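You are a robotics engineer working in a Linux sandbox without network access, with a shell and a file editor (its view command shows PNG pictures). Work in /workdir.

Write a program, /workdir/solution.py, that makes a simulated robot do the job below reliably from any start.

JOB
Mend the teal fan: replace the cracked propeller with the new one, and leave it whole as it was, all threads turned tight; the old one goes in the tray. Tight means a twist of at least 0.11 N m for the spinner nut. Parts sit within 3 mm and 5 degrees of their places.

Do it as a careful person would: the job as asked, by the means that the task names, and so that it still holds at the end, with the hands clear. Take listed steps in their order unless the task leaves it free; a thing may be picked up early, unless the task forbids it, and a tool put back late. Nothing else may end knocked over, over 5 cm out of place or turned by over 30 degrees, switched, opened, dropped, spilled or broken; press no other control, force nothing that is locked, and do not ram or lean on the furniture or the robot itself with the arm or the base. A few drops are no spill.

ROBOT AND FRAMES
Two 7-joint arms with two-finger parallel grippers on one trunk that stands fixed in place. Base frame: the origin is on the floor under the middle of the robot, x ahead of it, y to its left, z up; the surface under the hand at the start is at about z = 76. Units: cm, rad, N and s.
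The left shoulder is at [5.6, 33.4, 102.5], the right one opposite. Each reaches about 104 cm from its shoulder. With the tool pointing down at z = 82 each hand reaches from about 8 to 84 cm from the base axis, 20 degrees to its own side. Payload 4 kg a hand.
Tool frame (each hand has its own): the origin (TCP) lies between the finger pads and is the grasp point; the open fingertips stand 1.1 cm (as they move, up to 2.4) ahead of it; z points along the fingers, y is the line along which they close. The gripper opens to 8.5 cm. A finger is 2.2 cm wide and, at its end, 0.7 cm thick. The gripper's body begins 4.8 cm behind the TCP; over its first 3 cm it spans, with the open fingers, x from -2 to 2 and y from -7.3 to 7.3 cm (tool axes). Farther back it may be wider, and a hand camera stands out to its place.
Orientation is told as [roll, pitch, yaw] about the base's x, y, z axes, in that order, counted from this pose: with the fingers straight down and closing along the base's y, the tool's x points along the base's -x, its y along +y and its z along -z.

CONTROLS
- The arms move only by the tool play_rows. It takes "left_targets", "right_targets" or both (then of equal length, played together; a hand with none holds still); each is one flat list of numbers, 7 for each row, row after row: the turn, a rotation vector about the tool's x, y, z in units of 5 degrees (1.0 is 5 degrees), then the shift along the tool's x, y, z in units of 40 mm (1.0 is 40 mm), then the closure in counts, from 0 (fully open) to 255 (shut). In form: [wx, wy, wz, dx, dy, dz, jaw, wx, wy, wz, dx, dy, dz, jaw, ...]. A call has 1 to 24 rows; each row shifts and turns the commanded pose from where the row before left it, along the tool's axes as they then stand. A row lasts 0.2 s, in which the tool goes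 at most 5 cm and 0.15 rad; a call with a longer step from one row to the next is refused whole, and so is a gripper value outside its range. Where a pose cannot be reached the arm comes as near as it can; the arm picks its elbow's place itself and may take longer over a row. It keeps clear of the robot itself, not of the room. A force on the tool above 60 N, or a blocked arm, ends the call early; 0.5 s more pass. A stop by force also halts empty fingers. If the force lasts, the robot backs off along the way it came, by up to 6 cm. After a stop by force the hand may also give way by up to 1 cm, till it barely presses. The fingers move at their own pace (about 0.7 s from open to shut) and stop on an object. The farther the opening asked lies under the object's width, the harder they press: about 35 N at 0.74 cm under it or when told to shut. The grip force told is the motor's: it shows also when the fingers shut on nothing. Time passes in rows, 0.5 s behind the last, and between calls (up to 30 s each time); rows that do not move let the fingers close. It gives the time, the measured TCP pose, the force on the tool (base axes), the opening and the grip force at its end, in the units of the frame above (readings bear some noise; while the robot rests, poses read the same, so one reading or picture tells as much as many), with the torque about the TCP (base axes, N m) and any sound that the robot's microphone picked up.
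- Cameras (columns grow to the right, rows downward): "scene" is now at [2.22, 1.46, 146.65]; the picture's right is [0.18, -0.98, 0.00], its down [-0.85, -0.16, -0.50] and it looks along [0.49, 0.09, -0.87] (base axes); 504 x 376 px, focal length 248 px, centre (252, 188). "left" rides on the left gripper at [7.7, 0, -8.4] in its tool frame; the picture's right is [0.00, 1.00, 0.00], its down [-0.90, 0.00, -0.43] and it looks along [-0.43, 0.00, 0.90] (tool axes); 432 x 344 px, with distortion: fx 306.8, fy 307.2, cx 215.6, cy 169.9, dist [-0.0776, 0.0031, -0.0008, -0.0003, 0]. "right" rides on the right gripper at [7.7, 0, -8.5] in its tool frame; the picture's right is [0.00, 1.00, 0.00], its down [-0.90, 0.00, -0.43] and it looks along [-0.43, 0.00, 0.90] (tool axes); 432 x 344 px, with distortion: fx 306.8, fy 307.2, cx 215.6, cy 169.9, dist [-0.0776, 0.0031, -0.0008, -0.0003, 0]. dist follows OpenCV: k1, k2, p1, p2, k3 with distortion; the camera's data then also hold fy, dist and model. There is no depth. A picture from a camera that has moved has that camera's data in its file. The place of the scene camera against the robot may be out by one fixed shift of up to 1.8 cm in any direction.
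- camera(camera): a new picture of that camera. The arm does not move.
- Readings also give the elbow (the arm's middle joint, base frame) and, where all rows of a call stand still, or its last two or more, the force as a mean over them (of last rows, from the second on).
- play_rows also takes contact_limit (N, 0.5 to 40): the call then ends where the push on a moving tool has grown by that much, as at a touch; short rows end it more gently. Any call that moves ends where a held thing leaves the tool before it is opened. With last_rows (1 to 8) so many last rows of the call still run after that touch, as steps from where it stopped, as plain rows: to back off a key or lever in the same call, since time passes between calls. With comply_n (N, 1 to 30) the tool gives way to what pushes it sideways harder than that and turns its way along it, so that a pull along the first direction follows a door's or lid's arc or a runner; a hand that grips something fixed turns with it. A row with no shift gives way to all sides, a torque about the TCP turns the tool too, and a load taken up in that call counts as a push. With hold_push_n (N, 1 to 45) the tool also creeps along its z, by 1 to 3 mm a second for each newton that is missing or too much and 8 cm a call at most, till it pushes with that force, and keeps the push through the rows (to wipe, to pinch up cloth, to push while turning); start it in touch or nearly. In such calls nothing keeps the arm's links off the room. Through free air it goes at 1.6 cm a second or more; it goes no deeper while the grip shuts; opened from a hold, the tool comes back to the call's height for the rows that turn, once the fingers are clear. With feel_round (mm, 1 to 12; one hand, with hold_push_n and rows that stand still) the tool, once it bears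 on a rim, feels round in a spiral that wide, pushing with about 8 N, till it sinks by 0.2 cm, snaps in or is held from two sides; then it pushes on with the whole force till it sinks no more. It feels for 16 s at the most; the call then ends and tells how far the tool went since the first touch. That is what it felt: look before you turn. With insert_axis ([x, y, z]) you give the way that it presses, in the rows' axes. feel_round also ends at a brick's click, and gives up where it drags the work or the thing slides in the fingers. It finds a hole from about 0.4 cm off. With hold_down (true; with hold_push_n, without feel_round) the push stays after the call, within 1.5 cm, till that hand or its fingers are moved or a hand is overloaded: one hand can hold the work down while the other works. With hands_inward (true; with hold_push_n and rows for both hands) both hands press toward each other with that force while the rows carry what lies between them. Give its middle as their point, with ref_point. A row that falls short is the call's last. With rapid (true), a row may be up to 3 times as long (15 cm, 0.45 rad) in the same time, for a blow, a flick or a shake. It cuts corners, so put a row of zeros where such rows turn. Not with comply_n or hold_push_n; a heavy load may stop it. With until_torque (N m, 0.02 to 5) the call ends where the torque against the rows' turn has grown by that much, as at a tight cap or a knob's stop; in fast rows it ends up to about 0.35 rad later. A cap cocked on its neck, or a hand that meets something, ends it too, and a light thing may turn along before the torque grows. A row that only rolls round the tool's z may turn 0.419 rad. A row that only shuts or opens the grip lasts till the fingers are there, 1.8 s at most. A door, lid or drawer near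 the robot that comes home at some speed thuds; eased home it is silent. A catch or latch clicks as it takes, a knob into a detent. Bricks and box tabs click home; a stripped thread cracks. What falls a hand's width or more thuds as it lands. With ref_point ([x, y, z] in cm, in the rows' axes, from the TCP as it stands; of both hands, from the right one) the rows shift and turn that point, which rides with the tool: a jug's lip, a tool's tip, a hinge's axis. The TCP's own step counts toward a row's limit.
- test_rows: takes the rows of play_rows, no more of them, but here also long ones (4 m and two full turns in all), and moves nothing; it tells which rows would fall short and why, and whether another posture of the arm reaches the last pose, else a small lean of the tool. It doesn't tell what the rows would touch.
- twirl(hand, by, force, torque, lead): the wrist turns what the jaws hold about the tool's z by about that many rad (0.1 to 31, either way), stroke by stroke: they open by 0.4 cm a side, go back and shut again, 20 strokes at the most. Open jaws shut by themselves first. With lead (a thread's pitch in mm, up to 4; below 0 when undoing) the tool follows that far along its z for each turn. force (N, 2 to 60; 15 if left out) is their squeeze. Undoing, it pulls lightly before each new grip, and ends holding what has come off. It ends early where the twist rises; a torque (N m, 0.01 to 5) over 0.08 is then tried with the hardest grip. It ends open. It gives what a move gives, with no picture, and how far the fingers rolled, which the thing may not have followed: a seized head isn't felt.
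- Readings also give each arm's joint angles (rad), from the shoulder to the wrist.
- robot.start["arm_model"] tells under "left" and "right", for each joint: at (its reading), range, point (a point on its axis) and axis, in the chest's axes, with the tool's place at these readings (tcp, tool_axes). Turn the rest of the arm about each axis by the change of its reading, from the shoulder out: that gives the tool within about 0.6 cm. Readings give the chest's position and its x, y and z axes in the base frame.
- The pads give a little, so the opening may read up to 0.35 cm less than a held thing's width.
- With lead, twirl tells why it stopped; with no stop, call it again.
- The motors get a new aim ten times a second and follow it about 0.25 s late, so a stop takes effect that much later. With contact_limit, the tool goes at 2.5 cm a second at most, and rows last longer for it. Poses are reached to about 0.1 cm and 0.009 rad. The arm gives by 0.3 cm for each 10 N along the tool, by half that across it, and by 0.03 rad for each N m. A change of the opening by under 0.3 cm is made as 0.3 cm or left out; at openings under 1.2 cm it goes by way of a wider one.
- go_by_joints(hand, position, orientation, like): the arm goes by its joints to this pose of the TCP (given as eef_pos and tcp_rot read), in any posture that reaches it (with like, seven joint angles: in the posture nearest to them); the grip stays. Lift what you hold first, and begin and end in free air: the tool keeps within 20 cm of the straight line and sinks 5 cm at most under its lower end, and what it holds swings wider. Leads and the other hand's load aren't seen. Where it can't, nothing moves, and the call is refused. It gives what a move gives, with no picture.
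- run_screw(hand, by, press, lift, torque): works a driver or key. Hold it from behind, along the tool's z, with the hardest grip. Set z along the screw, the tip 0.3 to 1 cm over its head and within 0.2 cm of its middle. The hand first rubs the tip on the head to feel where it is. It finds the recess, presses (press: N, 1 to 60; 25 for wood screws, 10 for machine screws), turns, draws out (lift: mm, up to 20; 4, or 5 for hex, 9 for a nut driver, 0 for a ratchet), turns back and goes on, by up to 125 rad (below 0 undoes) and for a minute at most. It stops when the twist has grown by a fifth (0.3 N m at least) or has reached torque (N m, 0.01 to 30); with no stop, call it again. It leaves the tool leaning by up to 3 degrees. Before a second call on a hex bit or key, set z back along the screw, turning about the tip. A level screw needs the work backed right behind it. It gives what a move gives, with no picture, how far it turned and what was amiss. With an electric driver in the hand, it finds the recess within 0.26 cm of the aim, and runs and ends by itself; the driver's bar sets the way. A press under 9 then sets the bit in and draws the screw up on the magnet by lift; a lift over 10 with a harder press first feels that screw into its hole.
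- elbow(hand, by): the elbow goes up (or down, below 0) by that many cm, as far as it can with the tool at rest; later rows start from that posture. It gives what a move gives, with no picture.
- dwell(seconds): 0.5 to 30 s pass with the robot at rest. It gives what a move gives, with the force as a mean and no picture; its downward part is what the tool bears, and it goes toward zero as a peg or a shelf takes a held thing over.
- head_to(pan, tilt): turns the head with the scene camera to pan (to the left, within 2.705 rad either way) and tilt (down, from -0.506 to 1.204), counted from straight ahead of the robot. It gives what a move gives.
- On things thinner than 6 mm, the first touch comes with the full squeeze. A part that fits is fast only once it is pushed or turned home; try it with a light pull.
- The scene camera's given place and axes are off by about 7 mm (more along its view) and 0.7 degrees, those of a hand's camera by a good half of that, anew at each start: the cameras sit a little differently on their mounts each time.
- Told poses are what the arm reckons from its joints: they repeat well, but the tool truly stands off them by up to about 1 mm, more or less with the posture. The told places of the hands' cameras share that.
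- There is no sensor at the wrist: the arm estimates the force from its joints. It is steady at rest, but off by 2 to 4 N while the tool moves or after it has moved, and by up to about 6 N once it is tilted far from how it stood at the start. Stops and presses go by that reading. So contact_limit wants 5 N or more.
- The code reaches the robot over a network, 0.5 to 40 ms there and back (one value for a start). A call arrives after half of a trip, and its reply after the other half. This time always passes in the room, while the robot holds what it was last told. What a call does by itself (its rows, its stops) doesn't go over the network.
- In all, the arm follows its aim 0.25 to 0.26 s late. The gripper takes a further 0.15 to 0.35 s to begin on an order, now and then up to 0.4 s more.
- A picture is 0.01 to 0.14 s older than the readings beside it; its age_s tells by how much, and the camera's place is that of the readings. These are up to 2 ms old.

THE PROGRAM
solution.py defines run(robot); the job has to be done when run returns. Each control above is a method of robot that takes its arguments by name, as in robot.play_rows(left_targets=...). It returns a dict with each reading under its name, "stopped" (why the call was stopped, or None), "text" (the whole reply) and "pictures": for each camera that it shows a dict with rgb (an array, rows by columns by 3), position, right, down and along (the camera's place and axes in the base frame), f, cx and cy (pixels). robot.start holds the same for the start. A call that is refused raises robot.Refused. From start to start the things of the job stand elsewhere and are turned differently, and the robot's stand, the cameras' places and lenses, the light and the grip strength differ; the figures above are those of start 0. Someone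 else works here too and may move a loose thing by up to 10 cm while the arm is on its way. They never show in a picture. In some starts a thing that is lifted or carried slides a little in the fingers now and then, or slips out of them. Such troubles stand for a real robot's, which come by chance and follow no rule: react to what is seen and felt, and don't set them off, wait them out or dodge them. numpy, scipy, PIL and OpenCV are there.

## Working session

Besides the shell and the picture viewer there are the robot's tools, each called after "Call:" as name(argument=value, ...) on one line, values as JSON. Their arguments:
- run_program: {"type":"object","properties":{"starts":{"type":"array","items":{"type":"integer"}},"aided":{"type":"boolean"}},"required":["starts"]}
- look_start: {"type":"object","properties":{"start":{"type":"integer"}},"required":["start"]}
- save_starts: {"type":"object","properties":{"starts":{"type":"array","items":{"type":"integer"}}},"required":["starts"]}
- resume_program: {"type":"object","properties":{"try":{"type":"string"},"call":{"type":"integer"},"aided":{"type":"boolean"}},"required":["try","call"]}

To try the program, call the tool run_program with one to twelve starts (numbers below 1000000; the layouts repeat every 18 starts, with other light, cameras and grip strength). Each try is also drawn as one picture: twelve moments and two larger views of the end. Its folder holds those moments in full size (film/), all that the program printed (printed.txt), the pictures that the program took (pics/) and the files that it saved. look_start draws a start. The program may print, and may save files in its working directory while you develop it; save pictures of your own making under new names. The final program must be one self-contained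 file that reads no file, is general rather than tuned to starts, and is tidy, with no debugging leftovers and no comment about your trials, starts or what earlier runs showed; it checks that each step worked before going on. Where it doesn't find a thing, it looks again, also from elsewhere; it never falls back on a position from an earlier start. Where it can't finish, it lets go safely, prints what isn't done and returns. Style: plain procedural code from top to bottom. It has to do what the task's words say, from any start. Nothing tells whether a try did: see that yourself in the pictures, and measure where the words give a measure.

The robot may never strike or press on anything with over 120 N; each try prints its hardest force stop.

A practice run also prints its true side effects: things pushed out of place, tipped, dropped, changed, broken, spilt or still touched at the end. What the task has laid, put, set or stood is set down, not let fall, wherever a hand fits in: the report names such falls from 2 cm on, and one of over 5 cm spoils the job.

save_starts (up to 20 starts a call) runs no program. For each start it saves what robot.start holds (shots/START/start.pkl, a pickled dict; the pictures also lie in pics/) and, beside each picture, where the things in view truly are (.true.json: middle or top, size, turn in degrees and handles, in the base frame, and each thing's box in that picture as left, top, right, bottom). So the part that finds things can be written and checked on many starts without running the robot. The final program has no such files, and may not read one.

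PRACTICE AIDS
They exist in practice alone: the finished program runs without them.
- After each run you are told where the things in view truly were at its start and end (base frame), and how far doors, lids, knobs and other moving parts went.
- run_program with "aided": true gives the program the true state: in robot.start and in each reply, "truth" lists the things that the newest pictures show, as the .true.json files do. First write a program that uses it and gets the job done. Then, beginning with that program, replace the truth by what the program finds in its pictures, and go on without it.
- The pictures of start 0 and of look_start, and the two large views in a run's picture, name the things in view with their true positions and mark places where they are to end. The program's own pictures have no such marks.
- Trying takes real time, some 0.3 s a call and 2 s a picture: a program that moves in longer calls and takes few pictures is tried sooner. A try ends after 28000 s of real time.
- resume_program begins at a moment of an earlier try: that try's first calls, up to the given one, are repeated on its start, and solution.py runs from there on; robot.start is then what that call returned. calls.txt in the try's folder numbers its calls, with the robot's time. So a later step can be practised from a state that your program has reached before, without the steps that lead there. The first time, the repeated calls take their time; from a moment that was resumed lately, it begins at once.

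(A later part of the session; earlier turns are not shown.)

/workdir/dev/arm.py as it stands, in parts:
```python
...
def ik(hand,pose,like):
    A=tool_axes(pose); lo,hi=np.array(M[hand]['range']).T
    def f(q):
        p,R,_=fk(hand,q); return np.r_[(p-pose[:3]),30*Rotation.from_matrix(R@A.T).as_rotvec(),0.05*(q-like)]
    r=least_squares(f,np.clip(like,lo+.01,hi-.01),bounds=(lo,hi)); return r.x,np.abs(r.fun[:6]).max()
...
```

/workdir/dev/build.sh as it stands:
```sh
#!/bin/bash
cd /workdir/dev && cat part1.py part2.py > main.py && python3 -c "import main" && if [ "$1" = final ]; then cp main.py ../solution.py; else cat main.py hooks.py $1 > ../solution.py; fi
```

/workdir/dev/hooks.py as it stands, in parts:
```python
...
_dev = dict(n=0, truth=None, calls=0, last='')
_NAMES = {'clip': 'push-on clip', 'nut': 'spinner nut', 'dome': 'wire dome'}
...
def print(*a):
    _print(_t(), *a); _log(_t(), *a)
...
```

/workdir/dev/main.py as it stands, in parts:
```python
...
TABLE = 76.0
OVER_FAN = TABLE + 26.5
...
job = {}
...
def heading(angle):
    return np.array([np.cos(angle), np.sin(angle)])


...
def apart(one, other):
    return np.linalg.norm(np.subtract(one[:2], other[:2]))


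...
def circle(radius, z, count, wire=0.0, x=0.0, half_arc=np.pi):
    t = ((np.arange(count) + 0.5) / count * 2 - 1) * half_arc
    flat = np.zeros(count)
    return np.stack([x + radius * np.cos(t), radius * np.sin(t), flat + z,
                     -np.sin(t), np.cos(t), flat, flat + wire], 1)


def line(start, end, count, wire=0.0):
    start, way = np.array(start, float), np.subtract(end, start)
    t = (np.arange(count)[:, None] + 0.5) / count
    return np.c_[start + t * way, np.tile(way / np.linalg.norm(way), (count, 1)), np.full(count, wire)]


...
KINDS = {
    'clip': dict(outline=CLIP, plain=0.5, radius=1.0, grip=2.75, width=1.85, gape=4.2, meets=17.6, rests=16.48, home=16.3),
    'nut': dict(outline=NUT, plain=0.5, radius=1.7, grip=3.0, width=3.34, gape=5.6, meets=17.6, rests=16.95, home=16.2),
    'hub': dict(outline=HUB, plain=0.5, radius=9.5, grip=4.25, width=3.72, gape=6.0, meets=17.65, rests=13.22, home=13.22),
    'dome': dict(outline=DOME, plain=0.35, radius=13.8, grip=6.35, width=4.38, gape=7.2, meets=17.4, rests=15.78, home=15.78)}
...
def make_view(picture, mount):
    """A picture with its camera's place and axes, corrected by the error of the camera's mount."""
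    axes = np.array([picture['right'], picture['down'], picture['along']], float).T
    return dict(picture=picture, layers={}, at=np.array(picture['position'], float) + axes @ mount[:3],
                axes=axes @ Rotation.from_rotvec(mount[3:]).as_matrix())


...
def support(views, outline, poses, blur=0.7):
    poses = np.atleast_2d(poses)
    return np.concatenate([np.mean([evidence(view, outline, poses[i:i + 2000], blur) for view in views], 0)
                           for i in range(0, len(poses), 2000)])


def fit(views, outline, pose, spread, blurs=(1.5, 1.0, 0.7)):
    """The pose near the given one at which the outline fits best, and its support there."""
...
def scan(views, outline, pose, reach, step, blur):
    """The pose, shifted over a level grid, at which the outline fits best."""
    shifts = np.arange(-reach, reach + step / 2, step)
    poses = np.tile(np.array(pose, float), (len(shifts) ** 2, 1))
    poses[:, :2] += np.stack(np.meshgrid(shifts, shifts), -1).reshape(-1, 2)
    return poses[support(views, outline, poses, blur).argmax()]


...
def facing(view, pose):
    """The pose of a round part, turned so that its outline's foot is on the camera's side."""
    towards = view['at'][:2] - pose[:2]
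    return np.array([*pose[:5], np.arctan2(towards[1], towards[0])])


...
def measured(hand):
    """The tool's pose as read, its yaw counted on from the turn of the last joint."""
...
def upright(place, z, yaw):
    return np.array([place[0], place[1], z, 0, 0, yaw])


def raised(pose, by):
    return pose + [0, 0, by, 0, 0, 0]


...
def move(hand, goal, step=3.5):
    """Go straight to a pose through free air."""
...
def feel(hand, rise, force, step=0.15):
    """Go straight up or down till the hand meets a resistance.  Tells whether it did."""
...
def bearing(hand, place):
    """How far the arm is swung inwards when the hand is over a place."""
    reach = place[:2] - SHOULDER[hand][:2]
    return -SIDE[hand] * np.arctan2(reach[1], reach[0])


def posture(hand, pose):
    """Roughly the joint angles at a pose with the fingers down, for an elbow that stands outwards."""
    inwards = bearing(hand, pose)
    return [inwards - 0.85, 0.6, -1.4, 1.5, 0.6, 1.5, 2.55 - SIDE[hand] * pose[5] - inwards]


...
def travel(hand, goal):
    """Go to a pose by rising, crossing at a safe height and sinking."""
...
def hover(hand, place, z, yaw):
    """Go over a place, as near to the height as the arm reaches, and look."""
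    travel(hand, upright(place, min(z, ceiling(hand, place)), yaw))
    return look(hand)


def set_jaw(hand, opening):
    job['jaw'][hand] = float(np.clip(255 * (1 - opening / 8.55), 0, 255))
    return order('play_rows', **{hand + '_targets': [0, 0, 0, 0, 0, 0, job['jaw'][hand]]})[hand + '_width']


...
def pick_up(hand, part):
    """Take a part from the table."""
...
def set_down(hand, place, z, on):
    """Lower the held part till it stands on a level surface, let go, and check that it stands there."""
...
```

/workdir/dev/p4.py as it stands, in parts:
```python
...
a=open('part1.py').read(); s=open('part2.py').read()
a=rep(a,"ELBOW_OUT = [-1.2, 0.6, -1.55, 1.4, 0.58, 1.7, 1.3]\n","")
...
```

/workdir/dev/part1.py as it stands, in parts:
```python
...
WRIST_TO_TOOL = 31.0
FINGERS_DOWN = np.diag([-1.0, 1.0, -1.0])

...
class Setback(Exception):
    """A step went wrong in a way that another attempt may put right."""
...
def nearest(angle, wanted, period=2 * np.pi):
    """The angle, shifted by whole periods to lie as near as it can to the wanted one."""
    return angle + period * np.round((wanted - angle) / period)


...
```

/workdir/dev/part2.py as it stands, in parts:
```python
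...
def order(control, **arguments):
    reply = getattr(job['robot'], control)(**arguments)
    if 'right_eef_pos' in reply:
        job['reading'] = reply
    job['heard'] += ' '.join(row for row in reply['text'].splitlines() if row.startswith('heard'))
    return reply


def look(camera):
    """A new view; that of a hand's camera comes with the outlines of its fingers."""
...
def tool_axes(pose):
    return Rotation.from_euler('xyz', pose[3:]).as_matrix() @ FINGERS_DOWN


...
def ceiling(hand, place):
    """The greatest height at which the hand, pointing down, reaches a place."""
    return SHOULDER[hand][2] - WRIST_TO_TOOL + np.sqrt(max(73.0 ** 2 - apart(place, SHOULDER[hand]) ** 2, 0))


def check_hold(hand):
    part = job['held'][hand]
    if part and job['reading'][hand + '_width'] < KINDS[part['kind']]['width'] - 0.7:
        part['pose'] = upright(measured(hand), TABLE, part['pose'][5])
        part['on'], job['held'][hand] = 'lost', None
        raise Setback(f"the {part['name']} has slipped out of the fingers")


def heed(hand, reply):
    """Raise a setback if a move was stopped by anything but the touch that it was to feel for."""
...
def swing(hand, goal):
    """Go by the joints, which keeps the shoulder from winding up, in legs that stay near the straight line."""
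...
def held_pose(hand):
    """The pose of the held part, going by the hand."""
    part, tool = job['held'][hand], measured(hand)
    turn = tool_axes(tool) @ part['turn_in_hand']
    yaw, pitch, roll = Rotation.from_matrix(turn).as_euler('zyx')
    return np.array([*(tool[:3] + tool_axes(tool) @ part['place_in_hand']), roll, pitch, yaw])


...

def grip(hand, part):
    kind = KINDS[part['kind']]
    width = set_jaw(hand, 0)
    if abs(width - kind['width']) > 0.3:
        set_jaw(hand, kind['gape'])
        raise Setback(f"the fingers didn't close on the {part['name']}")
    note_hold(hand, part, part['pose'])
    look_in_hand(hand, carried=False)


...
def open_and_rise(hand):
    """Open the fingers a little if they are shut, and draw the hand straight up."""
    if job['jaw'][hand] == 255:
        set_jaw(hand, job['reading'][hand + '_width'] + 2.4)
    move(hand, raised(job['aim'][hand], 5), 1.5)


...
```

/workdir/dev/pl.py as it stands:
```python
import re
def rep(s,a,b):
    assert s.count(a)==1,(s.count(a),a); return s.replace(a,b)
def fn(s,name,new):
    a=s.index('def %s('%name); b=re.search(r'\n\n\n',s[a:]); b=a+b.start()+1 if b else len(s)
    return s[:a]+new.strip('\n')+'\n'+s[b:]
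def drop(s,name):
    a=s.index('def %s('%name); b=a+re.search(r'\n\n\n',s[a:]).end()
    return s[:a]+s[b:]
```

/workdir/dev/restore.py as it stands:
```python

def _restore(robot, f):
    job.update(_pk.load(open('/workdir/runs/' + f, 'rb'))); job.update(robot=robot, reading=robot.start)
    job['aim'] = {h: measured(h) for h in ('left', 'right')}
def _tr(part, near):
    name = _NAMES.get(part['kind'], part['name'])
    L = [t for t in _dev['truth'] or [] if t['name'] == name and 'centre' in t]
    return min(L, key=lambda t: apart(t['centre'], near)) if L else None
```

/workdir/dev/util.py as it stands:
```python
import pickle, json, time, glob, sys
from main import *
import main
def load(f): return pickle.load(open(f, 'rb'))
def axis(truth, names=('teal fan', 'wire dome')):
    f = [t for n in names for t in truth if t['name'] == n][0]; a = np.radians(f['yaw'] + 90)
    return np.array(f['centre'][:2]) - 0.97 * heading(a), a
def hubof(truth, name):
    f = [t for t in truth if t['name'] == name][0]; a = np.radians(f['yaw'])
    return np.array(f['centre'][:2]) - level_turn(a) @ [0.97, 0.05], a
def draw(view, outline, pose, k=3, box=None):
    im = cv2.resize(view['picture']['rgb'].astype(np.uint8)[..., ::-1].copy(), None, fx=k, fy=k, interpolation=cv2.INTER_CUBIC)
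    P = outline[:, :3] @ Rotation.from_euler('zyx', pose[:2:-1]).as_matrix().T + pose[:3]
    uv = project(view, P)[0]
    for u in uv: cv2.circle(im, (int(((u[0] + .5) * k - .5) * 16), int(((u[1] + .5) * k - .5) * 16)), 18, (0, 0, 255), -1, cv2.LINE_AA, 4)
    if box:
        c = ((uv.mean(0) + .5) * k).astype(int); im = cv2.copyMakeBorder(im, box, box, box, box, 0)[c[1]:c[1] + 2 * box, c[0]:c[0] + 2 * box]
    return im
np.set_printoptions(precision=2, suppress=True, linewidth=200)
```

```bash
cd /workdir/dev; cat > t20.py <<'E'
from util import *
from arm import fk,ik,sw
for xy in ((30,-58),(45,-58),(52,-45),(40,-33),(58,-33),(33,-45),(50,-66)):
    b=bearing('right',np.array(xy)); row=[]
    for rel in (-np.pi/2,-2.2,-np.pi,-1.0):
        yaw=b+rel; o=[]
        for p in (0.785,-0.52):
            pose=np.array([*xy,78.7,0,p,yaw]); q0,_=ik('right',pose*[1,1,1,1,0,1],np.array(posture('right',pose))); q,e=ik('right',pose,q0); o.append(f'{e:.1f} j5 {q[4]:.1f} j6 {q[5]:.1f} j4 {q[3]:.1f}')
        row.append(' / '.join(o))
    print(xy,' | '.join(row))
E
python3 t20.py
cat > x4.py <<'E'

def tip(c, yaw):
    pose = np.array([*(c[:2] + 1.2 * heading(yaw)), TABLE + 2.65, 0, 0.785, yaw])
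    move('right', raised(pose, 3.0), 1.5)
    t = feel('right', -3.0, 6, 0.3)
    w = set_jaw('right', 0)
    move('right', raised(job['aim']['right'], 1.5), 0.5)
    move('right', raised(pose * [1, 1, 1, 1, 0, 1] + [0, 0, 0, 0, -0.52, 0], 1.5))
    t2 = feel('right', -1.8, 6); z = measured('right')[2]
    set_jaw('right', w + 2.0)
    move('right', raised(job['aim']['right'], 4), 1.0)
    print('TIP', t, w, t2, z)
def run(robot):
    _restore(robot, '022_start8/job_164.state')
    clip, nut = job['clips'][1], job['parts'][4]
    for part, place in ((clip, (52, -54)), (nut, (42, -55))):
        try:
            pick_up('right', part); set_down('right', np.array(place), TABLE, 'table')
            c = part['pose'][:2]
            for k in range(4):
                yaw = bearing('right', c) - np.pi / 2
                set_jaw('right', KINDS[part['kind']]['gape'])
                travel('right', upright(c, 83, yaw))
                tip(c, yaw)
                hover('right', c + 2.6 * heading(yaw), 83.5, yaw)
                t = _tr(part, c); print(t); c = np.array(t['centre'][:2])
                hover('right', c, 83.5, yaw - 0.8); hover('right', c, 83.5, yaw - 1.6); hover('right', c, OVER_FAN, yaw - 0.8)
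        except Setback as e: print(e)
E
cat restore.py x4.py > x.py; ./build.sh x.py
```

```text
(30, -58) 0.0 j5 0.9 j6 1.0 j4 2.0 / 0.0 j5 1.2 j6 1.3 j4 2.1 | 0.0 j5 1.6 j6 0.4 j4 2.4 / 0.0 j5 1.0 j6 1.4 j4 1.8 | 4.6 j5 2.1 j6 1.5 j4 2.5 / 0.0 j5 0.8 j6 1.5 j4 1.6 | 0.0 j5 0.7 j6 1.4 j4 1.6 / 0.0 j5 1.5 j6 1.2 j4 2.3
(45, -58) 0.0 j5 0.8 j6 1.1 j4 1.6 / 0.0 j5 1.2 j6 1.4 j4 1.7 | 0.0 j5 1.3 j6 0.4 j4 2.1 / 0.0 j5 1.0 j6 1.6 j4 1.4 | 0.0 j5 2.5 j6 1.5 j4 2.5 / 0.0 j5 0.8 j6 1.7 j4 1.1 | 0.0 j5 0.6 j6 1.6 j4 1.2 / 0.0 j5 1.5 j6 1.2 j4 2.0
(52, -45) 0.0 j5 0.8 j6 1.1 j4 1.5 / 0.0 j5 1.2 j6 1.4 j4 1.7 | 0.0 j5 1.3 j6 0.5 j4 2.0 / 0.0 j5 1.0 j6 1.6 j4 1.3 | 0.0 j5 2.5 j6 1.5 j4 2.5 / 0.0 j5 0.8 j6 1.7 j4 1.1 | 0.0 j5 0.6 j6 1.6 j4 1.1 / 0.0 j5 1.5 j6 1.2 j4 2.0
(40, -33) 0.0 j5 0.9 j6 1.0 j4 2.0 / 0.0 j5 1.2 j6 1.3 j4 2.1 | 0.0 j5 1.6 j6 0.4 j4 2.4 / 0.0 j5 1.0 j6 1.4 j4 1.8 | 6.4 j5 2.1 j6 1.5 j4 2.5 / 0.0 j5 0.8 j6 1.5 j4 1.7 | 0.0 j5 0.7 j6 1.4 j4 1.7 / 0.0 j5 1.5 j6 1.2 j4 2.4
(58, -33) 0.0 j5 0.7 j6 1.2 j4 1.4 / 0.0 j5 1.2 j6 1.4 j4 1.5 | 0.0 j5 1.2 j6 0.5 j4 1.9 / 0.0 j5 1.0 j6 1.7 j4 1.1 | 0.0 j5 2.5 j6 1.4 j4 2.3 / 0.0 j5 0.8 j6 1.8 j4 0.8 | 0.0 j5 0.6 j6 1.7 j4 0.9 / 0.0 j5 1.5 j6 1.2 j4 1.8
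(33, -45) 0.0 j5 0.9 j6 1.0 j4 2.1 / 0.0 j5 1.2 j6 1.3 j4 2.2 | 0.0 j5 1.6 j6 0.4 j4 2.5 / 0.0 j5 1.0 j6 1.4 j4 2.0 | 7.4 j5 2.0 j6 1.3 j4 2.5 / 0.0 j5 0.8 j6 1.4 j4 1.8 | 0.0 j5 0.7 j6 1.3 j4 1.8 / 0.0 j5 1.5 j6 1.3 j4 2.5
(50, -66) 0.0 j5 0.7 j6 1.2 j4 1.2 / 0.0 j5 1.2 j6 1.4 j4 1.4 | 0.0 j5 1.1 j6 0.6 j4 1.8 / 0.0 j5 1.0 j6 1.7 j4 0.9 | 0.0 j5 2.4 j6 1.3 j4 2.2 / 0.0 j5 0.9 j6 1.9 j4 0.6 | 0.0 j5 0.6 j6 1.8 j4 0.6 / 0.0 j5 1.5 j6 1.2 j4 1.7
```

Call:
resume_program(try="022_start8", call=164, aided=true)

```text
start 8: the program ran to its end; ended at 923 s after 250 calls; force stops 0; side effects: none; picture: runs/025_start8/film.png
truly, at the start (base frame, cm): teal fan middle [40.6, -0.7, 84.8], turned -98.0 degrees; new propeller middle [40.5, -31.7, 77.5], turned -122.0 degrees; wire dome middle [40.6, -0.7, 94.5], turned -98.0 degrees; spinner nut middle [39.7, -0.5, 93.4], turned -98.0 degrees; push-on clip middle [52.3, -2.2, 93.3], turned -98.0 degrees; push-on clip middle [34.8, 11.2, 93.3], turned -98.0 degrees; push-on clip middle [31.9, -10.6, 93.3], turned -98.0 degrees; cracked propeller middle [39.6, -1.5, 90.7], turned -98.0 degrees; tray top [37.0, 31.4, 76.4], turned -84.0 degrees; tray middle [37.0, 31.4, 77.7], turned -84.0 degrees
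truly, at the end (base frame, cm): teal fan middle [40.6, -0.7, 84.8], turned -98.0 degrees; new propeller middle [40.5, -31.7, 77.5], turned -122.0 degrees; wire dome middle [39.0, -81.4, 78.7], turned -98.0 degrees; spinner nut middle [42.0, -57.7, 77.1], turned 51.0 degrees; push-on clip middle [33.0, -46.1, 76.9], turned -98.0 degrees; push-on clip middle [48.3, -62.2, 76.9], turned -93.0 degrees; cracked propeller middle [39.6, -1.5, 90.7], turned -98.0 degrees; tray top [37.0, 31.4, 76.4], turned -84.0 degrees; test block lid middle [57.3, 40.0, 79.0], turned to -0.0 degrees (shut 0.0, open 100.0); quick-connect test block middle [58.0, 40.0, 78.1], turned -90.0 degrees; tray middle [37.0, 31.4, 77.7], turned -84.0 degrees; new white capacitor middle [53.1, 63.7, 76.9], turned -70.0 degrees; new black capacitor middle [60.3, 66.9, 76.9], turned -20.0 degrees; meter test key middle [55.8, 75.0, 79.8], slid to -0.0 (shut 0.0, open 0.2)
truly, parts that move: test block lid turns from 0 (shut) to 100 (open) degrees: -0 at the start, -0 to -0 on the way, -0 at the end; meter test key slides from 0 (shut) to 2 (open) mm: -0 at the start, -0 to -0 on the way, -0 at the end; fan head turns from 0 (shut) to 35 (open) degrees: 0.1 at the start, 0.1 to 0.1 on the way, 0.1 at the end; fan rotor turns from 0 (shut) to 360 (open) degrees: -0 at the start, -0 to -0 on the way, -0 at the end
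[589s #33] TIP False 1.88 False 78.58
[593s #37] {'name': 'push-on clip', 'centre': [51.1, -56.5, 76.9], 'size': [1.9, 1.9, 1.9], 'yaw': -45.0, 'tilt': 82, 'foot_top_z': [75.5, 78.2]}
[630s #59] TIP False 1.52 True 78.88
[634s #63] {'name': 'push-on clip', 'centre': [50.2, -58.6, 76.9], 'size': [1.9, 1.9, 1.9], 'yaw': 37.0, 'tilt': 180, 'foot_top_z': [76.0, 77.9]}
[670s #85] TIP False 1.48 True 78.92
[675s #89] {'name': 'push-on clip', 'centre': [49.5, -60.1, 76.9], 'size': [1.9, 1.9, 1.9], 'yaw': -48.0, 'tilt': 82, 'foot_top_z': [75.5, 78.2]}
[713s #112] TIP False 1.88 False 78.66
[718s #116] {'name': 'push-on clip', 'centre': [48.3, -62.2, 76.9], 'size': [1.9, 1.9, 1.9], 'yaw': -93.0, 'tilt': 0, 'foot_top_z': [76.0, 77.9]}
[782s #157] TIP False 3.4 True 79.39
[786s #161] {'name': 'spinner nut', 'centre': [42.1, -54.4, 77.1], 'size': [3.4, 3.4, 2.3], 'yaw': 68.0, 'tilt': 180, 'foot_top_z': [76.0, 78.3]}
[823s #183] TIP False 3.36 True 79.35
[827s #187] {'name': 'spinner nut', 'centre': [41.8, -56.2, 77.7], 'size': [3.4, 3.4, 2.3], 'yaw': 151.0, 'tilt': 90, 'foot_top_z': [75.4, 80.0]}
[864s #209] TIP False 3.4 True 78.91
[868s #213] {'name': 'spinner nut', 'centre': [41.1, -57.9, 77.1], 'size': [3.4, 3.4, 2.3], 'yaw': -152.0, 'tilt': 0, 'foot_top_z': [76.0, 78.3]}
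[904s #235] TIP False 3.4 True 79.47
[909s #239] {'name': 'spinner nut', 'centre': [42.0, -57.7, 77.1], 'size': [3.4, 3.4, 2.3], 'yaw': 51.0, 'tilt': 180, 'foot_top_z': [76.0, 78.3]}
```

```bash
cd /workdir/dev; cat > t21.py <<'E'
from util import *
F=sorted(glob.glob('../runs/025_start8/*_right_run.pkl')); ims=[]
print(len(F))
for f in F:
    D=load(f); v=make_view(D['pic'],D['mount']); tcp=D['r']['right_eef_pos']
    t=min([t for t in D['truth'] if t['name'] in('push-on clip','spinner nut')],key=lambda t:apart(t['centre'],tcp))
    hi=tcp[2]>95
    ims.append(draw(v,np.zeros((1,7)),np.r_[t['centre'],0,0,0],k=4 if hi else 1.5,box=75))
cv2.imwrite('../v/a.png',np.hstack([np.vstack(ims[i:i+4]) for i in range(0,32,4)]))
E
python3 t21.py
```

```text
32
```

View /workdir/v/a.png

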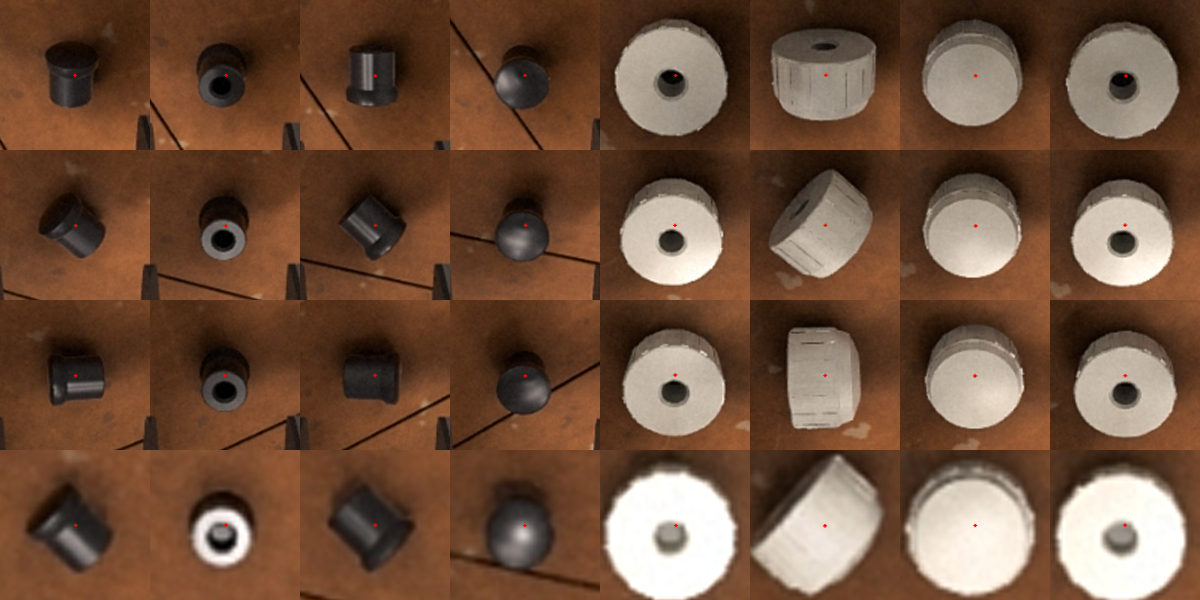

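```bash
cd /workdir/dev; cat > t22.py <<'E'
from util import *
import re
def lying(r0,r1,length):
    r=max(r0,r1); P=[]
    for x,rr in ((-length/2,r0),(length/2,r1)):
        c=circle(rr,0,12,half_arc=np.pi/2); P.append(np.c_[np.full(12,x),c[:,1],r+c[:,0],np.zeros(12),c[:,4],c[:,3],np.zeros(12)])
    for s in (-1,1): P.append(line((-length/2,s*r0,r),(length/2*0.5,s*r0,r),8))
    return np.vstack(P)
LY={'clip':lying(0.76,0.9,1.7),'nut':lying(1.65,1.5,2.2)}
INV={'clip':np.vstack([circle(0.76,1.85,24),circle(0.34,1.85,12),circle(0.93,0.2,10,half_arc=1.1)]),'nut':np.vstack([circle(1.66,2.25,36),circle(0.47,2.25,16)])}
BORE={'clip':circle(0.34,1.8,16),'nut':circle(0.47,2.25,16)}
def test(v,kind,c):
    g=upright(c,76,0); O=KINDS[kind]['outline']
    p=scan([v],O,facing(v,g),0.6,0.06,1.0); p,su=fit([v],O,p,[.04,.04,0,0,0,0],(1.0,.7))
    b=support([v],BORE[kind],scan([v],BORE[kind],p,0.25,0.05,0.7))[0]
    q=scan([v],INV[kind],facing(v,g),0.6,0.06,1.0); si=support([v],INV[kind],q)[0]
    P=np.array([scan([v],LY[kind],upright(c,76,a),0.5,0.1,1.0) for a in np.arange(24)*np.pi/12]); l=P[support([v],LY[kind],P,1.0).argmax()]
    l,sl=fit([v],LY[kind],l,[.04,.04,0,0,0,.08],(1.0,.7))
    return su,b,si,sl,apart(q,c),apart(l,c),np.degrees(l[5])%360
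if __name__=='__main__':
  for f in sorted(glob.glob('../runs/025_start8/*_right_run.pkl')):
    D=load(f); v=make_view(D['pic'],D['mount']); tcp=D['r']['right_eef_pos']
    t=min([t for t in D['truth'] if t['name'] in('push-on clip','spinner nut')],key=lambda t:apart(t['centre'],tcp))
    print(t['name'][-4:],t['tilt'],int(tcp[2]),np.array(test(v,'nut' if 'nut' in t['name'] else 'clip',t['centre'])))
  out={}
  for d in sorted(glob.glob('../runs/024_start*')):
    for l in open(d+'/log.txt'):
        m=re.search(r'pin_down (\w+ (clip|nut)) (\d\d\d_\S+) score (\S+) pose \[(.*?)\]',l)
        if not m or 'find' in l: continue
        pose=np.array(m.group(5).split(),float); D=load(f'{d}/{m.group(3)}.pkl'); v=make_view(D['pic'],D['mount'])
        if pose[2]<80: out.setdefault(m.group(2),[]).append(test(v,m.group(2),pose)[:4])
  for k,x in out.items(): x=np.array(x); print(k,len(x),x.min(0),x.max(0),'margin',(x[:,0]-x[:,2:].max(1)).min())
E
python3 t22.py
```

```text
clip 82 83 [ 0.57  0.49  0.55  0.73  0.22  0.18 62.46]
clip 82 83 [ 0.6   0.54  0.53  0.71  0.    0.15 65.83]
clip 82 83 [ 0.63  0.65  0.53  0.72  0.18  0.08 65.66]
clip 82 102 [ 0.71  0.79  0.71  0.78  0.17  0.21 64.1 ]
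clip 180 83 [ 0.62  0.87  0.77  0.63  0.13  0.08 51.84]
clip 180 83 [0.65 0.67 0.84 0.7  0.13 0.12 9.24]
clip 180 83 [ 0.63  0.65  0.79  0.64  0.13  0.38 63.46]
clip 180 102 [ 0.82  0.88  0.88  0.79  0.13  0.14 21.79]
clip 82 83 [  0.61   0.55   0.58   0.7    0.52   0.22 241.31]
clip 82 83 [  0.62   0.54   0.56   0.68   0.65   0.33 240.99]
clip 82 83 [  0.58   0.43   0.49   0.64   0.48   0.24 241.68]
clip 82 102 [  0.66   0.71   0.65   0.72   0.59   0.25 239.06]
clip 0 83 [  0.74   0.56   0.53   0.66   0.19   0.38 274.56]
clip 0 83 [  0.72   0.66   0.59   0.65   0.25   0.08 194.8 ]
clip 0 83 [  0.75   0.62   0.55   0.65   0.3    0.2  146.8 ]
clip 0 102 [ 0.69  0.81  0.72  0.71  0.24  0.39 86.19]
 nut 180 83 [  0.51   0.82   0.79   0.5    0.13   0.19 209.84]
 nut 180 83 [  0.52   0.86   0.82   0.6    0.13   0.17 194.09]
 nut 180 83 [  0.51   0.85   0.78   0.6    0.08   0.2  142.82]
 nut 180 102 [  0.72   0.82   0.86   0.7    0.17   0.38 180.94]
 nut 90 83 [  0.5    0.3    0.52   0.68   0.18   0.12 240.84]
 nut 90 83 [  0.6    0.31   0.45   0.62   0.31   0.1  240.1 ]
 nut 90 83 [  0.6    0.21   0.41   0.75   0.48   0.14 238.42]
 nut 90 102 [ 0.7   0.23  0.58  0.82  0.42  0.2  61.28]
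 nut 0 83 [  0.78   0.14   0.6    0.63   0.31   0.35 223.36]
 nut 0 83 [0.8  0.16 0.59 0.62 0.3  0.4  5.08]
 nut 0 83 [  0.77   0.13   0.6    0.63   0.22   0.23 154.58]
 nut 0 102 [  0.84   0.17   0.64   0.73   0.13   0.16 211.86]
 nut 180 83 [  0.49   0.83   0.79   0.5    0.13   0.22 253.52]
 nut 180 83 [0.52 0.87 0.83 0.61 0.13 0.09 9.17]
 nut 180 83 [  0.53   0.86   0.8    0.63   0.13   0.22 141.61]
 nut 180 102 [  0.73   0.84   0.86   0.71   0.13   0.39 184.68]
clip 64 [0.69 0.32 0.44 0.59] [0.78 0.76 0.66 0.74] margin 0.017558426733120802
nut 22 [0.75 0.01 0.57 0.58] [0.82 0.2  0.62 0.66] margin 0.09998870626139467
```

```bash
cd /workdir/dev; cp part1.py part1_v4.py; cp part2.py part2_v4.py; cat > p5.py <<'E'
from pl import *
a=open('part1.py').read(); s=open('part2.py').read()
s=fn(s,'play','''
def play(hand, path, step, **stops):
    """Play the rows that lead from the hand's aim straight to each pose of a path."""
    poses = [job['aim'][hand]]
    for goal in path:
        way = goal - poses[-1]
        count = int(max(1, np.ceil(np.linalg.norm(way[:3]) / step), np.ceil(np.linalg.norm(way[3:]) / 0.13)))
        poses += [*np.linspace(poses[-1], goal, count + 1)[1:], goal]
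    rows = []
    for here, there in zip(poses, poses[1:] + poses[-1:]):
        back = tool_axes(here).T
        turn = Rotation.from_matrix(back @ tool_axes(there)).as_rotvec()
        rows.append([*np.degrees(turn) / 5, *back @ (there - here)[:3] / 4, job['jaw'][hand]])
    for i in range(0, len(rows), 24):
        reply = order('play_rows', **{hand + '_targets': np.ravel(rows[i:i + 24]).tolist()}, **stops)
        if reply['stopped']:
            break
    job['aim'][hand] = poses[-1]
    heed(hand, reply)
    return reply
''')
s=fn(s,'move','''
def move(hand, goal, step=3.5, via=()):
    """Go to a pose through free air."""
    for path in ([*via, goal], [goal]):
        length = np.linalg.norm((goal - [job['aim'][hand], *path][-2])[:3])
        reply = play(hand, path, step)
        check_hold(hand)
        miss = measured(hand) - goal
        if np.linalg.norm(miss[:3]) < 0.5:
            job['aim'][hand] = goal + miss * np.repeat([min(0.35 + length / 25, 1.0), 0.35], 3)
            return
        job['aim'][hand] = goal + miss
        if 'out of reach' in reply['text'] or np.linalg.norm(reply[hand + '_wrist_force']) > 10:
            break
    raise Setback(f'the {hand} hand fell short of {np.round(goal[:3])}')
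''')
s=fn(s,'feel','''
def feel(hand, rise, force, step=0.15, along=UP):
    """Go straight, up or down as a rule, till the hand meets a resistance.  Tells whether it did."""
    start, way = job['aim'][hand], np.r_[along, 0, 0, 0]
    touched = bool(play(hand, [start + rise * way], max(step, abs(rise) / 21.9), contact_limit=force)['stopped'])
    gone = (measured(hand) - start) @ way
    if touched:
        job['aim'][hand] = start + gone * way
    elif abs(gone - rise) > 0.25:
        play(hand, [start + gone * way], 0.3)
    check_hold(hand)
    return touched
''')
s=fn(s,'travel','''
def safe_level(hand, start, goal):
    """The height of the tool at which it and what it holds pass safely between two places."""
    part = job['held'][hand]
    passes = min(apart(pose, job['fan']) for pose in np.linspace(start, goal, 21))
    if passes > 32:
        return TABLE + 13
    if not part:
        return OVER_FAN
    over_dome = part['kind'] == 'clip' and passes < 11
    return TABLE + KINDS[part['kind']]['meets'] + (5.2 if over_dome else 2.5) + measured(hand)[2] - held_pose(hand)[2]


def travel(hand, goal):
    """Go to a pose by rising, crossing at a safe height and sinking; with a small load, in one go."""
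    start, part = job['aim'][hand], job['held'][hand]
    if apart(start, goal) < 1.0 and abs(goal[5] - start[5]) < 0.2:
        move(hand, goal, 2.0)
        return
    far = apart(start, goal) > (48 if part else 12)
    level = max(safe_level(hand, start, goal), OVER_FAN if far else 0)
    up, over = (raised(pose, max(min(level, ceiling(hand, pose)) - pose[2], 0)) for pose in (start, goal))
    if far:
        if up[2] > start[2] + 0.5:
            move(hand, up)
        with suppress(job['robot'].Refused):
            swing(hand, over)
        move(hand, goal, 2.5, [over])
    else:
        move(hand, goal, 4.5 if part else 2.5, [up, over])
''')
s=rep(s,"""    grip(hand, part)
    move(hand, raised(job['aim'][hand], 3), 1.0)
""","""    grip(hand, part)
""")
a=rep(a,"FINGERS_DOWN = ","UP = np.array([0, 0, 1.0])\nFINGERS_DOWN = ")
open('part1.py','w').write(a); open('part2.py','w').write(s)
E
python3 p5.py; cat > x5.py <<'E'

def _fetch(part, c, place):
    kind = KINDS[part['kind']]
    set_jaw('right', kind['gape'])
    r = apart(c, job['fan']); inward = np.arctan2(*(job['fan'][:2] - c[:2])[::-1])
    yaw = nearest(inward, -2.4, np.pi)
    half = {'clip': 0.9, 'nut': 1.3}[part['kind']]
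    grasp = upright(c, c[2] - half + kind['grip'], yaw)
    if c[2] < 80 and r < 19 or c[2] < 70: print('SKIP', r); return False
    travel('right', raised(grasp, 5)); look('right')
    t = feel('right', -5, 6, 0.3); z = measured('right')[2] - grasp[2]
    if t: move('right', raised(job['aim']['right'], 0.2))
    w = set_jaw('right', 0); print('FETCH', t, z, w, job['reading']['right_wrist_force'])
    if w < 1: set_jaw('right', 4); move('right', raised(job['aim']['right'], 5)); return False
    job['held']['right'] = None
    move('right', raised(job['aim']['right'], 3), 1.0)
    return True
def _drops(part, n, level, seed):
    rng = np.random.default_rng(seed); fan = job['fan']
    for k in range(n):
        a = rng.uniform(-2.6, -0.5); r = rng.uniform(3, 9); d = heading(a) * (1 if k % 3 else -1)
        end = fan[:2] + r * heading(a)
        travel('right', upright(end - 9 * d, OVER_FAN + 2, -2.4)); move('right', raised(job['aim']['right'], level - OVER_FAN - 2))
        v = tool_axes(job['aim']['right']).T @ [*d, 0] * 4.5 / 4
        order('play_rows', right_targets=[0,0,0,*v,100] * 3 + [0,0,0,0,0,0,100] * 8)
        job['jaw']['right'] = 100.; job['aim']['right'] = measured('right')
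        hover('right', fan, OVER_FAN + 6, -2.4); look('scene')
        L = [t for t in _dev['truth'] if t['name'] == _NAMES[part['kind']]]
        if not L: print('GONE'); return
        t = min(L, key=lambda t: apart(t['centre'], fan)); c = np.array(t['centre'])
        print('DROP', part['name'], 'aimed r', r, 'r', apart(c, fan), c[2], t['tilt'])
        if apart(c, fan) < 40 and c[2] > 70:
            for yaw in (-3.5, -1.3): hover('right', c + rng.normal(0, 0.7, 3), OVER_FAN + (3 if c[2] > 93 else 0), yaw)
        if c[2] < 70 or not _fetch(part, c, None): return
def run(robot):
    _restore(robot, '022_start8/job_102.state')
    for k, clip in enumerate(job['clips']):
        try:
            pick_up('right', clip); job['held']['right'] = None
            _drops(clip, 4, 101.5, k)
            if job['jaw']['right'] == 255:
                travel('right', upright(clip['pose'], 80, -2.4)); feel('right', -2, 6); open_and_rise('right')
        except Setback as e: print(e)
    set_jaw('right', 0)
    for lean in (-0.7, -0.95):
        travel('right', upright((42, -56), 88, -2.1)); move('right', job['aim']['right'] + [0,0,0,0,lean,0])
        print('LEAN', lean, feel('right', -10, 6, 0.3), measured('right')); move('right', raised(job['aim']['right'], 6))
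E
cat restore.py x5.py > x.py; ./build.sh x.py
```

```text
(no output)
```

Call:
resume_program(try="022_start8", call=102, aided=true)

```text
start 8: the program ran to its end; ended at 521 s after 169 calls; force stops 0; side effects: sf clip is still touched; picture: runs/026_start8/film.png
truly, at the start (base frame, cm): teal fan middle [40.6, -0.7, 84.8], turned -98.0 degrees; new propeller middle [40.5, -31.7, 77.5], turned -122.0 degrees; wire dome middle [40.6, -0.7, 94.5], turned -98.0 degrees; spinner nut middle [39.7, -0.5, 93.4], turned -98.0 degrees; push-on clip middle [52.3, -2.2, 93.3], turned -98.0 degrees; push-on clip middle [34.8, 11.2, 93.3], turned -98.0 degrees; push-on clip middle [31.9, -10.6, 93.3], turned -98.0 degrees; cracked propeller middle [39.6, -1.5, 90.7], turned -98.0 degrees; tray top [37.0, 31.4, 76.4], turned -84.0 degrees; tray middle [37.0, 31.4, 77.7], turned -84.0 degrees
truly, at the end (base frame, cm): teal fan middle [40.6, -0.7, 84.8], turned -98.0 degrees; new propeller middle [40.5, -31.7, 77.5], turned -123.0 degrees; wire dome middle [40.7, -0.7, 94.5], turned -98.0 degrees; spinner nut middle [39.7, -0.5, 93.4], turned -98.0 degrees; push-on clip middle [2.0, 2.1, 74.9], turned 74.0 degrees; push-on clip middle [33.0, -28.9, 76.9], turned 132.0 degrees; cracked propeller middle [39.6, -1.5, 90.7], turned -98.0 degrees; tray top [37.0, 31.4, 76.4], turned -84.0 degrees; test block lid middle [57.3, 40.0, 79.0], turned to -0.0 degrees (shut 0.0, open 100.0); quick-connect test block middle [58.0, 40.0, 78.1], turned -90.0 degrees; tray middle [37.0, 31.4, 77.7], turned -84.0 degrees; new white capacitor middle [53.1, 63.7, 76.9], turned -70.0 degrees; red motor lead middle [75.6, -34.6, 83.2]; green screwdriver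 middle [83.1, -75.3, 77.4], turned 11.0 degrees; new black capacitor middle [60.3, 66.9, 76.9], turned -20.0 degrees
truly, parts that move: test block lid turns from 0 (shut) to 100 (open) degrees: -0 at the start, -0 to -0 on the way, -0 at the end; fan head turns from 0 (shut) to 35 (open) degrees: 0.1 at the start, 0.1 to 0.2 on the way, 0.2 at the end; fan rotor turns from 0 (shut) to 360 (open) degrees: -0 at the start, -0 to 0.4 on the way, 0.4 at the end; lower loop-side guard clip turns from 0 (shut) to 80 (open) degrees: 80 at the start, 80 to 80 on the way, 80 at the end
[223s #17] DROP far clip aimed r 4.618720282583222 r 7.615563484138425 96.2 4
[240s #26] FETCH False 0.030000000000001137 1.88 [0.3, -0.2, 1.7]
[254s #35] DROP far clip aimed r 8.610434542726608 r 5.574383877770269 96.3 4
[271s #44] FETCH False 0.10000000000000853 1.88 [-0.3, -0.4, 1.1]
[283s #51] DROP far clip aimed r 6.24876732149455 r 6.526096926290529 96.2 176
[301s #60] FETCH False 0.07000000000000739 1.56 [0.8, 0.4, 0.0]
[313s #67] DROP far clip aimed r 5.3020653255713 r 34.32192153530202 76.9 82
[335s #78] FETCH False 0.12000000000000455 2.4 [0.3, -0.3, 2.0]
[378s #102] DROP right clip aimed r 8.702782177955612 r 28.144568874640093 76.9 82
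[398s #112] FETCH False 0.06999999999999318 2.44 [1.5, -0.3, 0.4]
[417s #121] DROP right clip aimed r 3.16535467945841 r 37.70790156132192 74.9 84
[424s #125] the right hand fell short of [  2.   2. 102.]
[467s #144] DROP left clip aimed r 4.790946860484739 r 28.43577976465742 76.9 180
[489s #155] FETCH True 1.1700000000000017 0.0 [1.2, -1.0, 5.9]
[509s #163] LEAN -0.7 True [ 41.88 -56.08  78.47  -0.01  -0.7   -2.1 ]
[520s #167] LEAN -0.95 True [ 42.02 -55.97  78.22   0.    -0.95  -2.1 ]
```

```bash
cd /workdir/dev; python3 - <<'E'
from util import *
F=sorted(glob.glob('../runs/026_start8/*_right__drops.pkl')); print(len(F),[f[-22:-18] for f in F])
ims=[load(f)['pic']['rgb'][...,::-1].astype(np.uint8) for f in F[:9]]
cv2.imwrite('../v/a.png',np.vstack([np.hstack(ims[i:i+3]) for i in (0,3,6)]))
E
cat > x6.py <<'E'

def run(robot):
    _restore(robot, '022_start8/job_164.state')
    nut = job['parts'][4]
    try:
        pick_up('right', nut); job['held']['right'] = None
        _drops(nut, 8, 99.1, 5)
    except Setback as e: print(e)
E
sed -i 's/\* 4.5 \/ 4/* 3.5 \/ 4/; s/end - 9 \* d/end - 7 * d/' x5.py; cat restore.py x5.py x6.py > x.py; ./build.sh x.py
```

```text
20 ['8/00', '8/00', '8/00', '8/00', '8/01', '8/01', '8/01', '8/01', '8/01', '8/01', '8/02', '8/02', '8/02', '8/02', '8/02', '8/03', '8/03', '8/03', '8/03', '8/03']
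```

View /workdir/v/a.png

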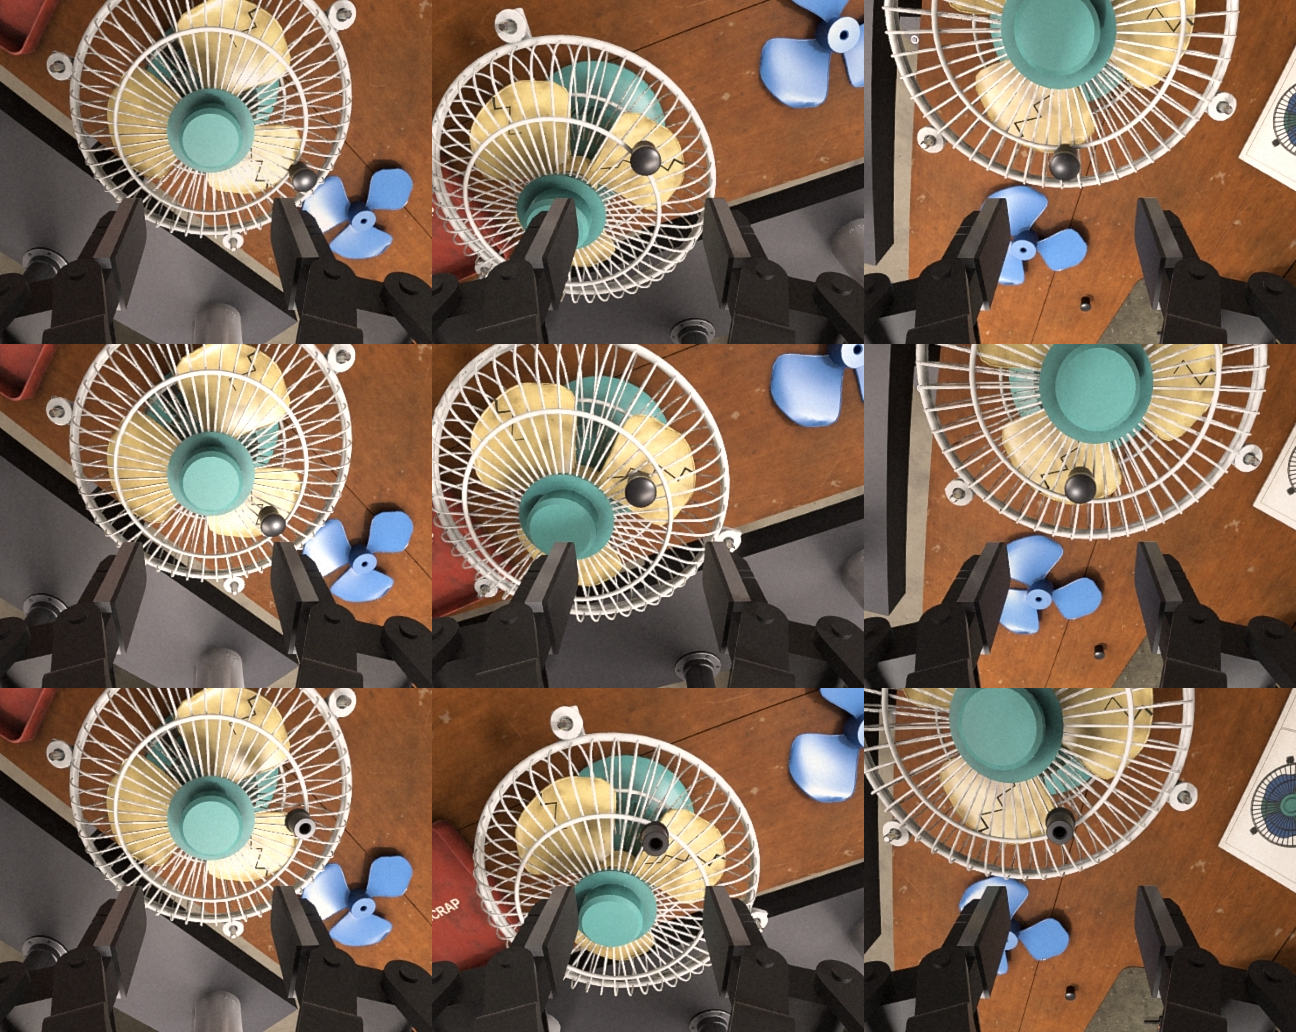

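Call:
resume_program(try="022_start8", call=164, aided=true)

```text
start 8: the program ran to its end; ended at 586 s after 32 calls; force stops 0; side effects: none; picture: runs/027_start8/film.png
truly, at the start (base frame, cm): teal fan middle [40.6, -0.7, 84.8], turned -98.0 degrees; new propeller middle [40.5, -31.7, 77.5], turned -122.0 degrees; wire dome middle [40.6, -0.7, 94.5], turned -98.0 degrees; spinner nut middle [39.7, -0.5, 93.4], turned -98.0 degrees; push-on clip middle [52.3, -2.2, 93.3], turned -98.0 degrees; push-on clip middle [34.8, 11.2, 93.3], turned -98.0 degrees; push-on clip middle [31.9, -10.6, 93.3], turned -98.0 degrees; cracked propeller middle [39.6, -1.5, 90.7], turned -98.0 degrees; tray top [37.0, 31.4, 76.4], turned -84.0 degrees; tray middle [37.0, 31.4, 77.7], turned -84.0 degrees
truly, at the end (base frame, cm): teal fan middle [40.6, -0.7, 84.8], turned -98.0 degrees; new propeller middle [40.5, -31.7, 77.5], turned -122.0 degrees; spinner nut middle [45.6, -3.6, 89.7], turned 0.0 degrees; push-on clip middle [33.0, -46.1, 76.9], turned -98.0 degrees; cracked propeller middle [39.7, -1.5, 90.7], turned -91.0 degrees; tray top [37.0, 31.4, 76.4], turned -84.0 degrees; test block lid middle [57.3, 40.0, 79.0], turned to -0.0 degrees (shut 0.0, open 100.0); teal fan leaflet middle [76.0, 11.3, 89.3], turned -90.0 degrees; quick-connect test block middle [58.0, 40.0, 78.1], turned -90.0 degrees; tray middle [37.0, 31.4, 77.7], turned -84.0 degrees; new white capacitor middle [53.1, 63.7, 76.9], turned -70.0 degrees; new black capacitor middle [60.3, 66.9, 76.9], turned -20.0 degrees; meter test key middle [55.8, 75.0, 79.8], slid to -0.0 (shut 0.0, open 0.2); red motor lead middle [75.5, -34.7, 83.2]
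truly, parts that move: test block lid turns from 0 (shut) to 100 (open) degrees: -0 at the start, -0 to -0 on the way, -0 at the end; meter test key slides from 0 (shut) to 2 (open) mm: -0 at the start, -0 to -0 on the way, -0 at the end; fan head turns from 0 (shut) to 35 (open) degrees: 0.1 at the start, 0.1 to 0.1 on the way, 0.1 at the end
[560s #19] DROP spinner nut aimed r 7.847644738418962 r 7.389343260837557 89.7 176
[583s #30] FETCH True 1.4299999999999926 0.0 [1.4, -0.7, 3.2]
```

```bash
cd /workdir/dev; python3 - <<'E'
from util import *
F=sorted(glob.glob('../runs/027_start8/*_right__*.pkl'))
ims=[load(f)['pic']['rgb'][...,::-1].astype(np.uint8) for f in F[:4]]
cv2.imwrite('../v/a.png',np.vstack([np.hstack(ims[i:i+2]) for i in (0,2)]))
E
```

```text
(no output)
```

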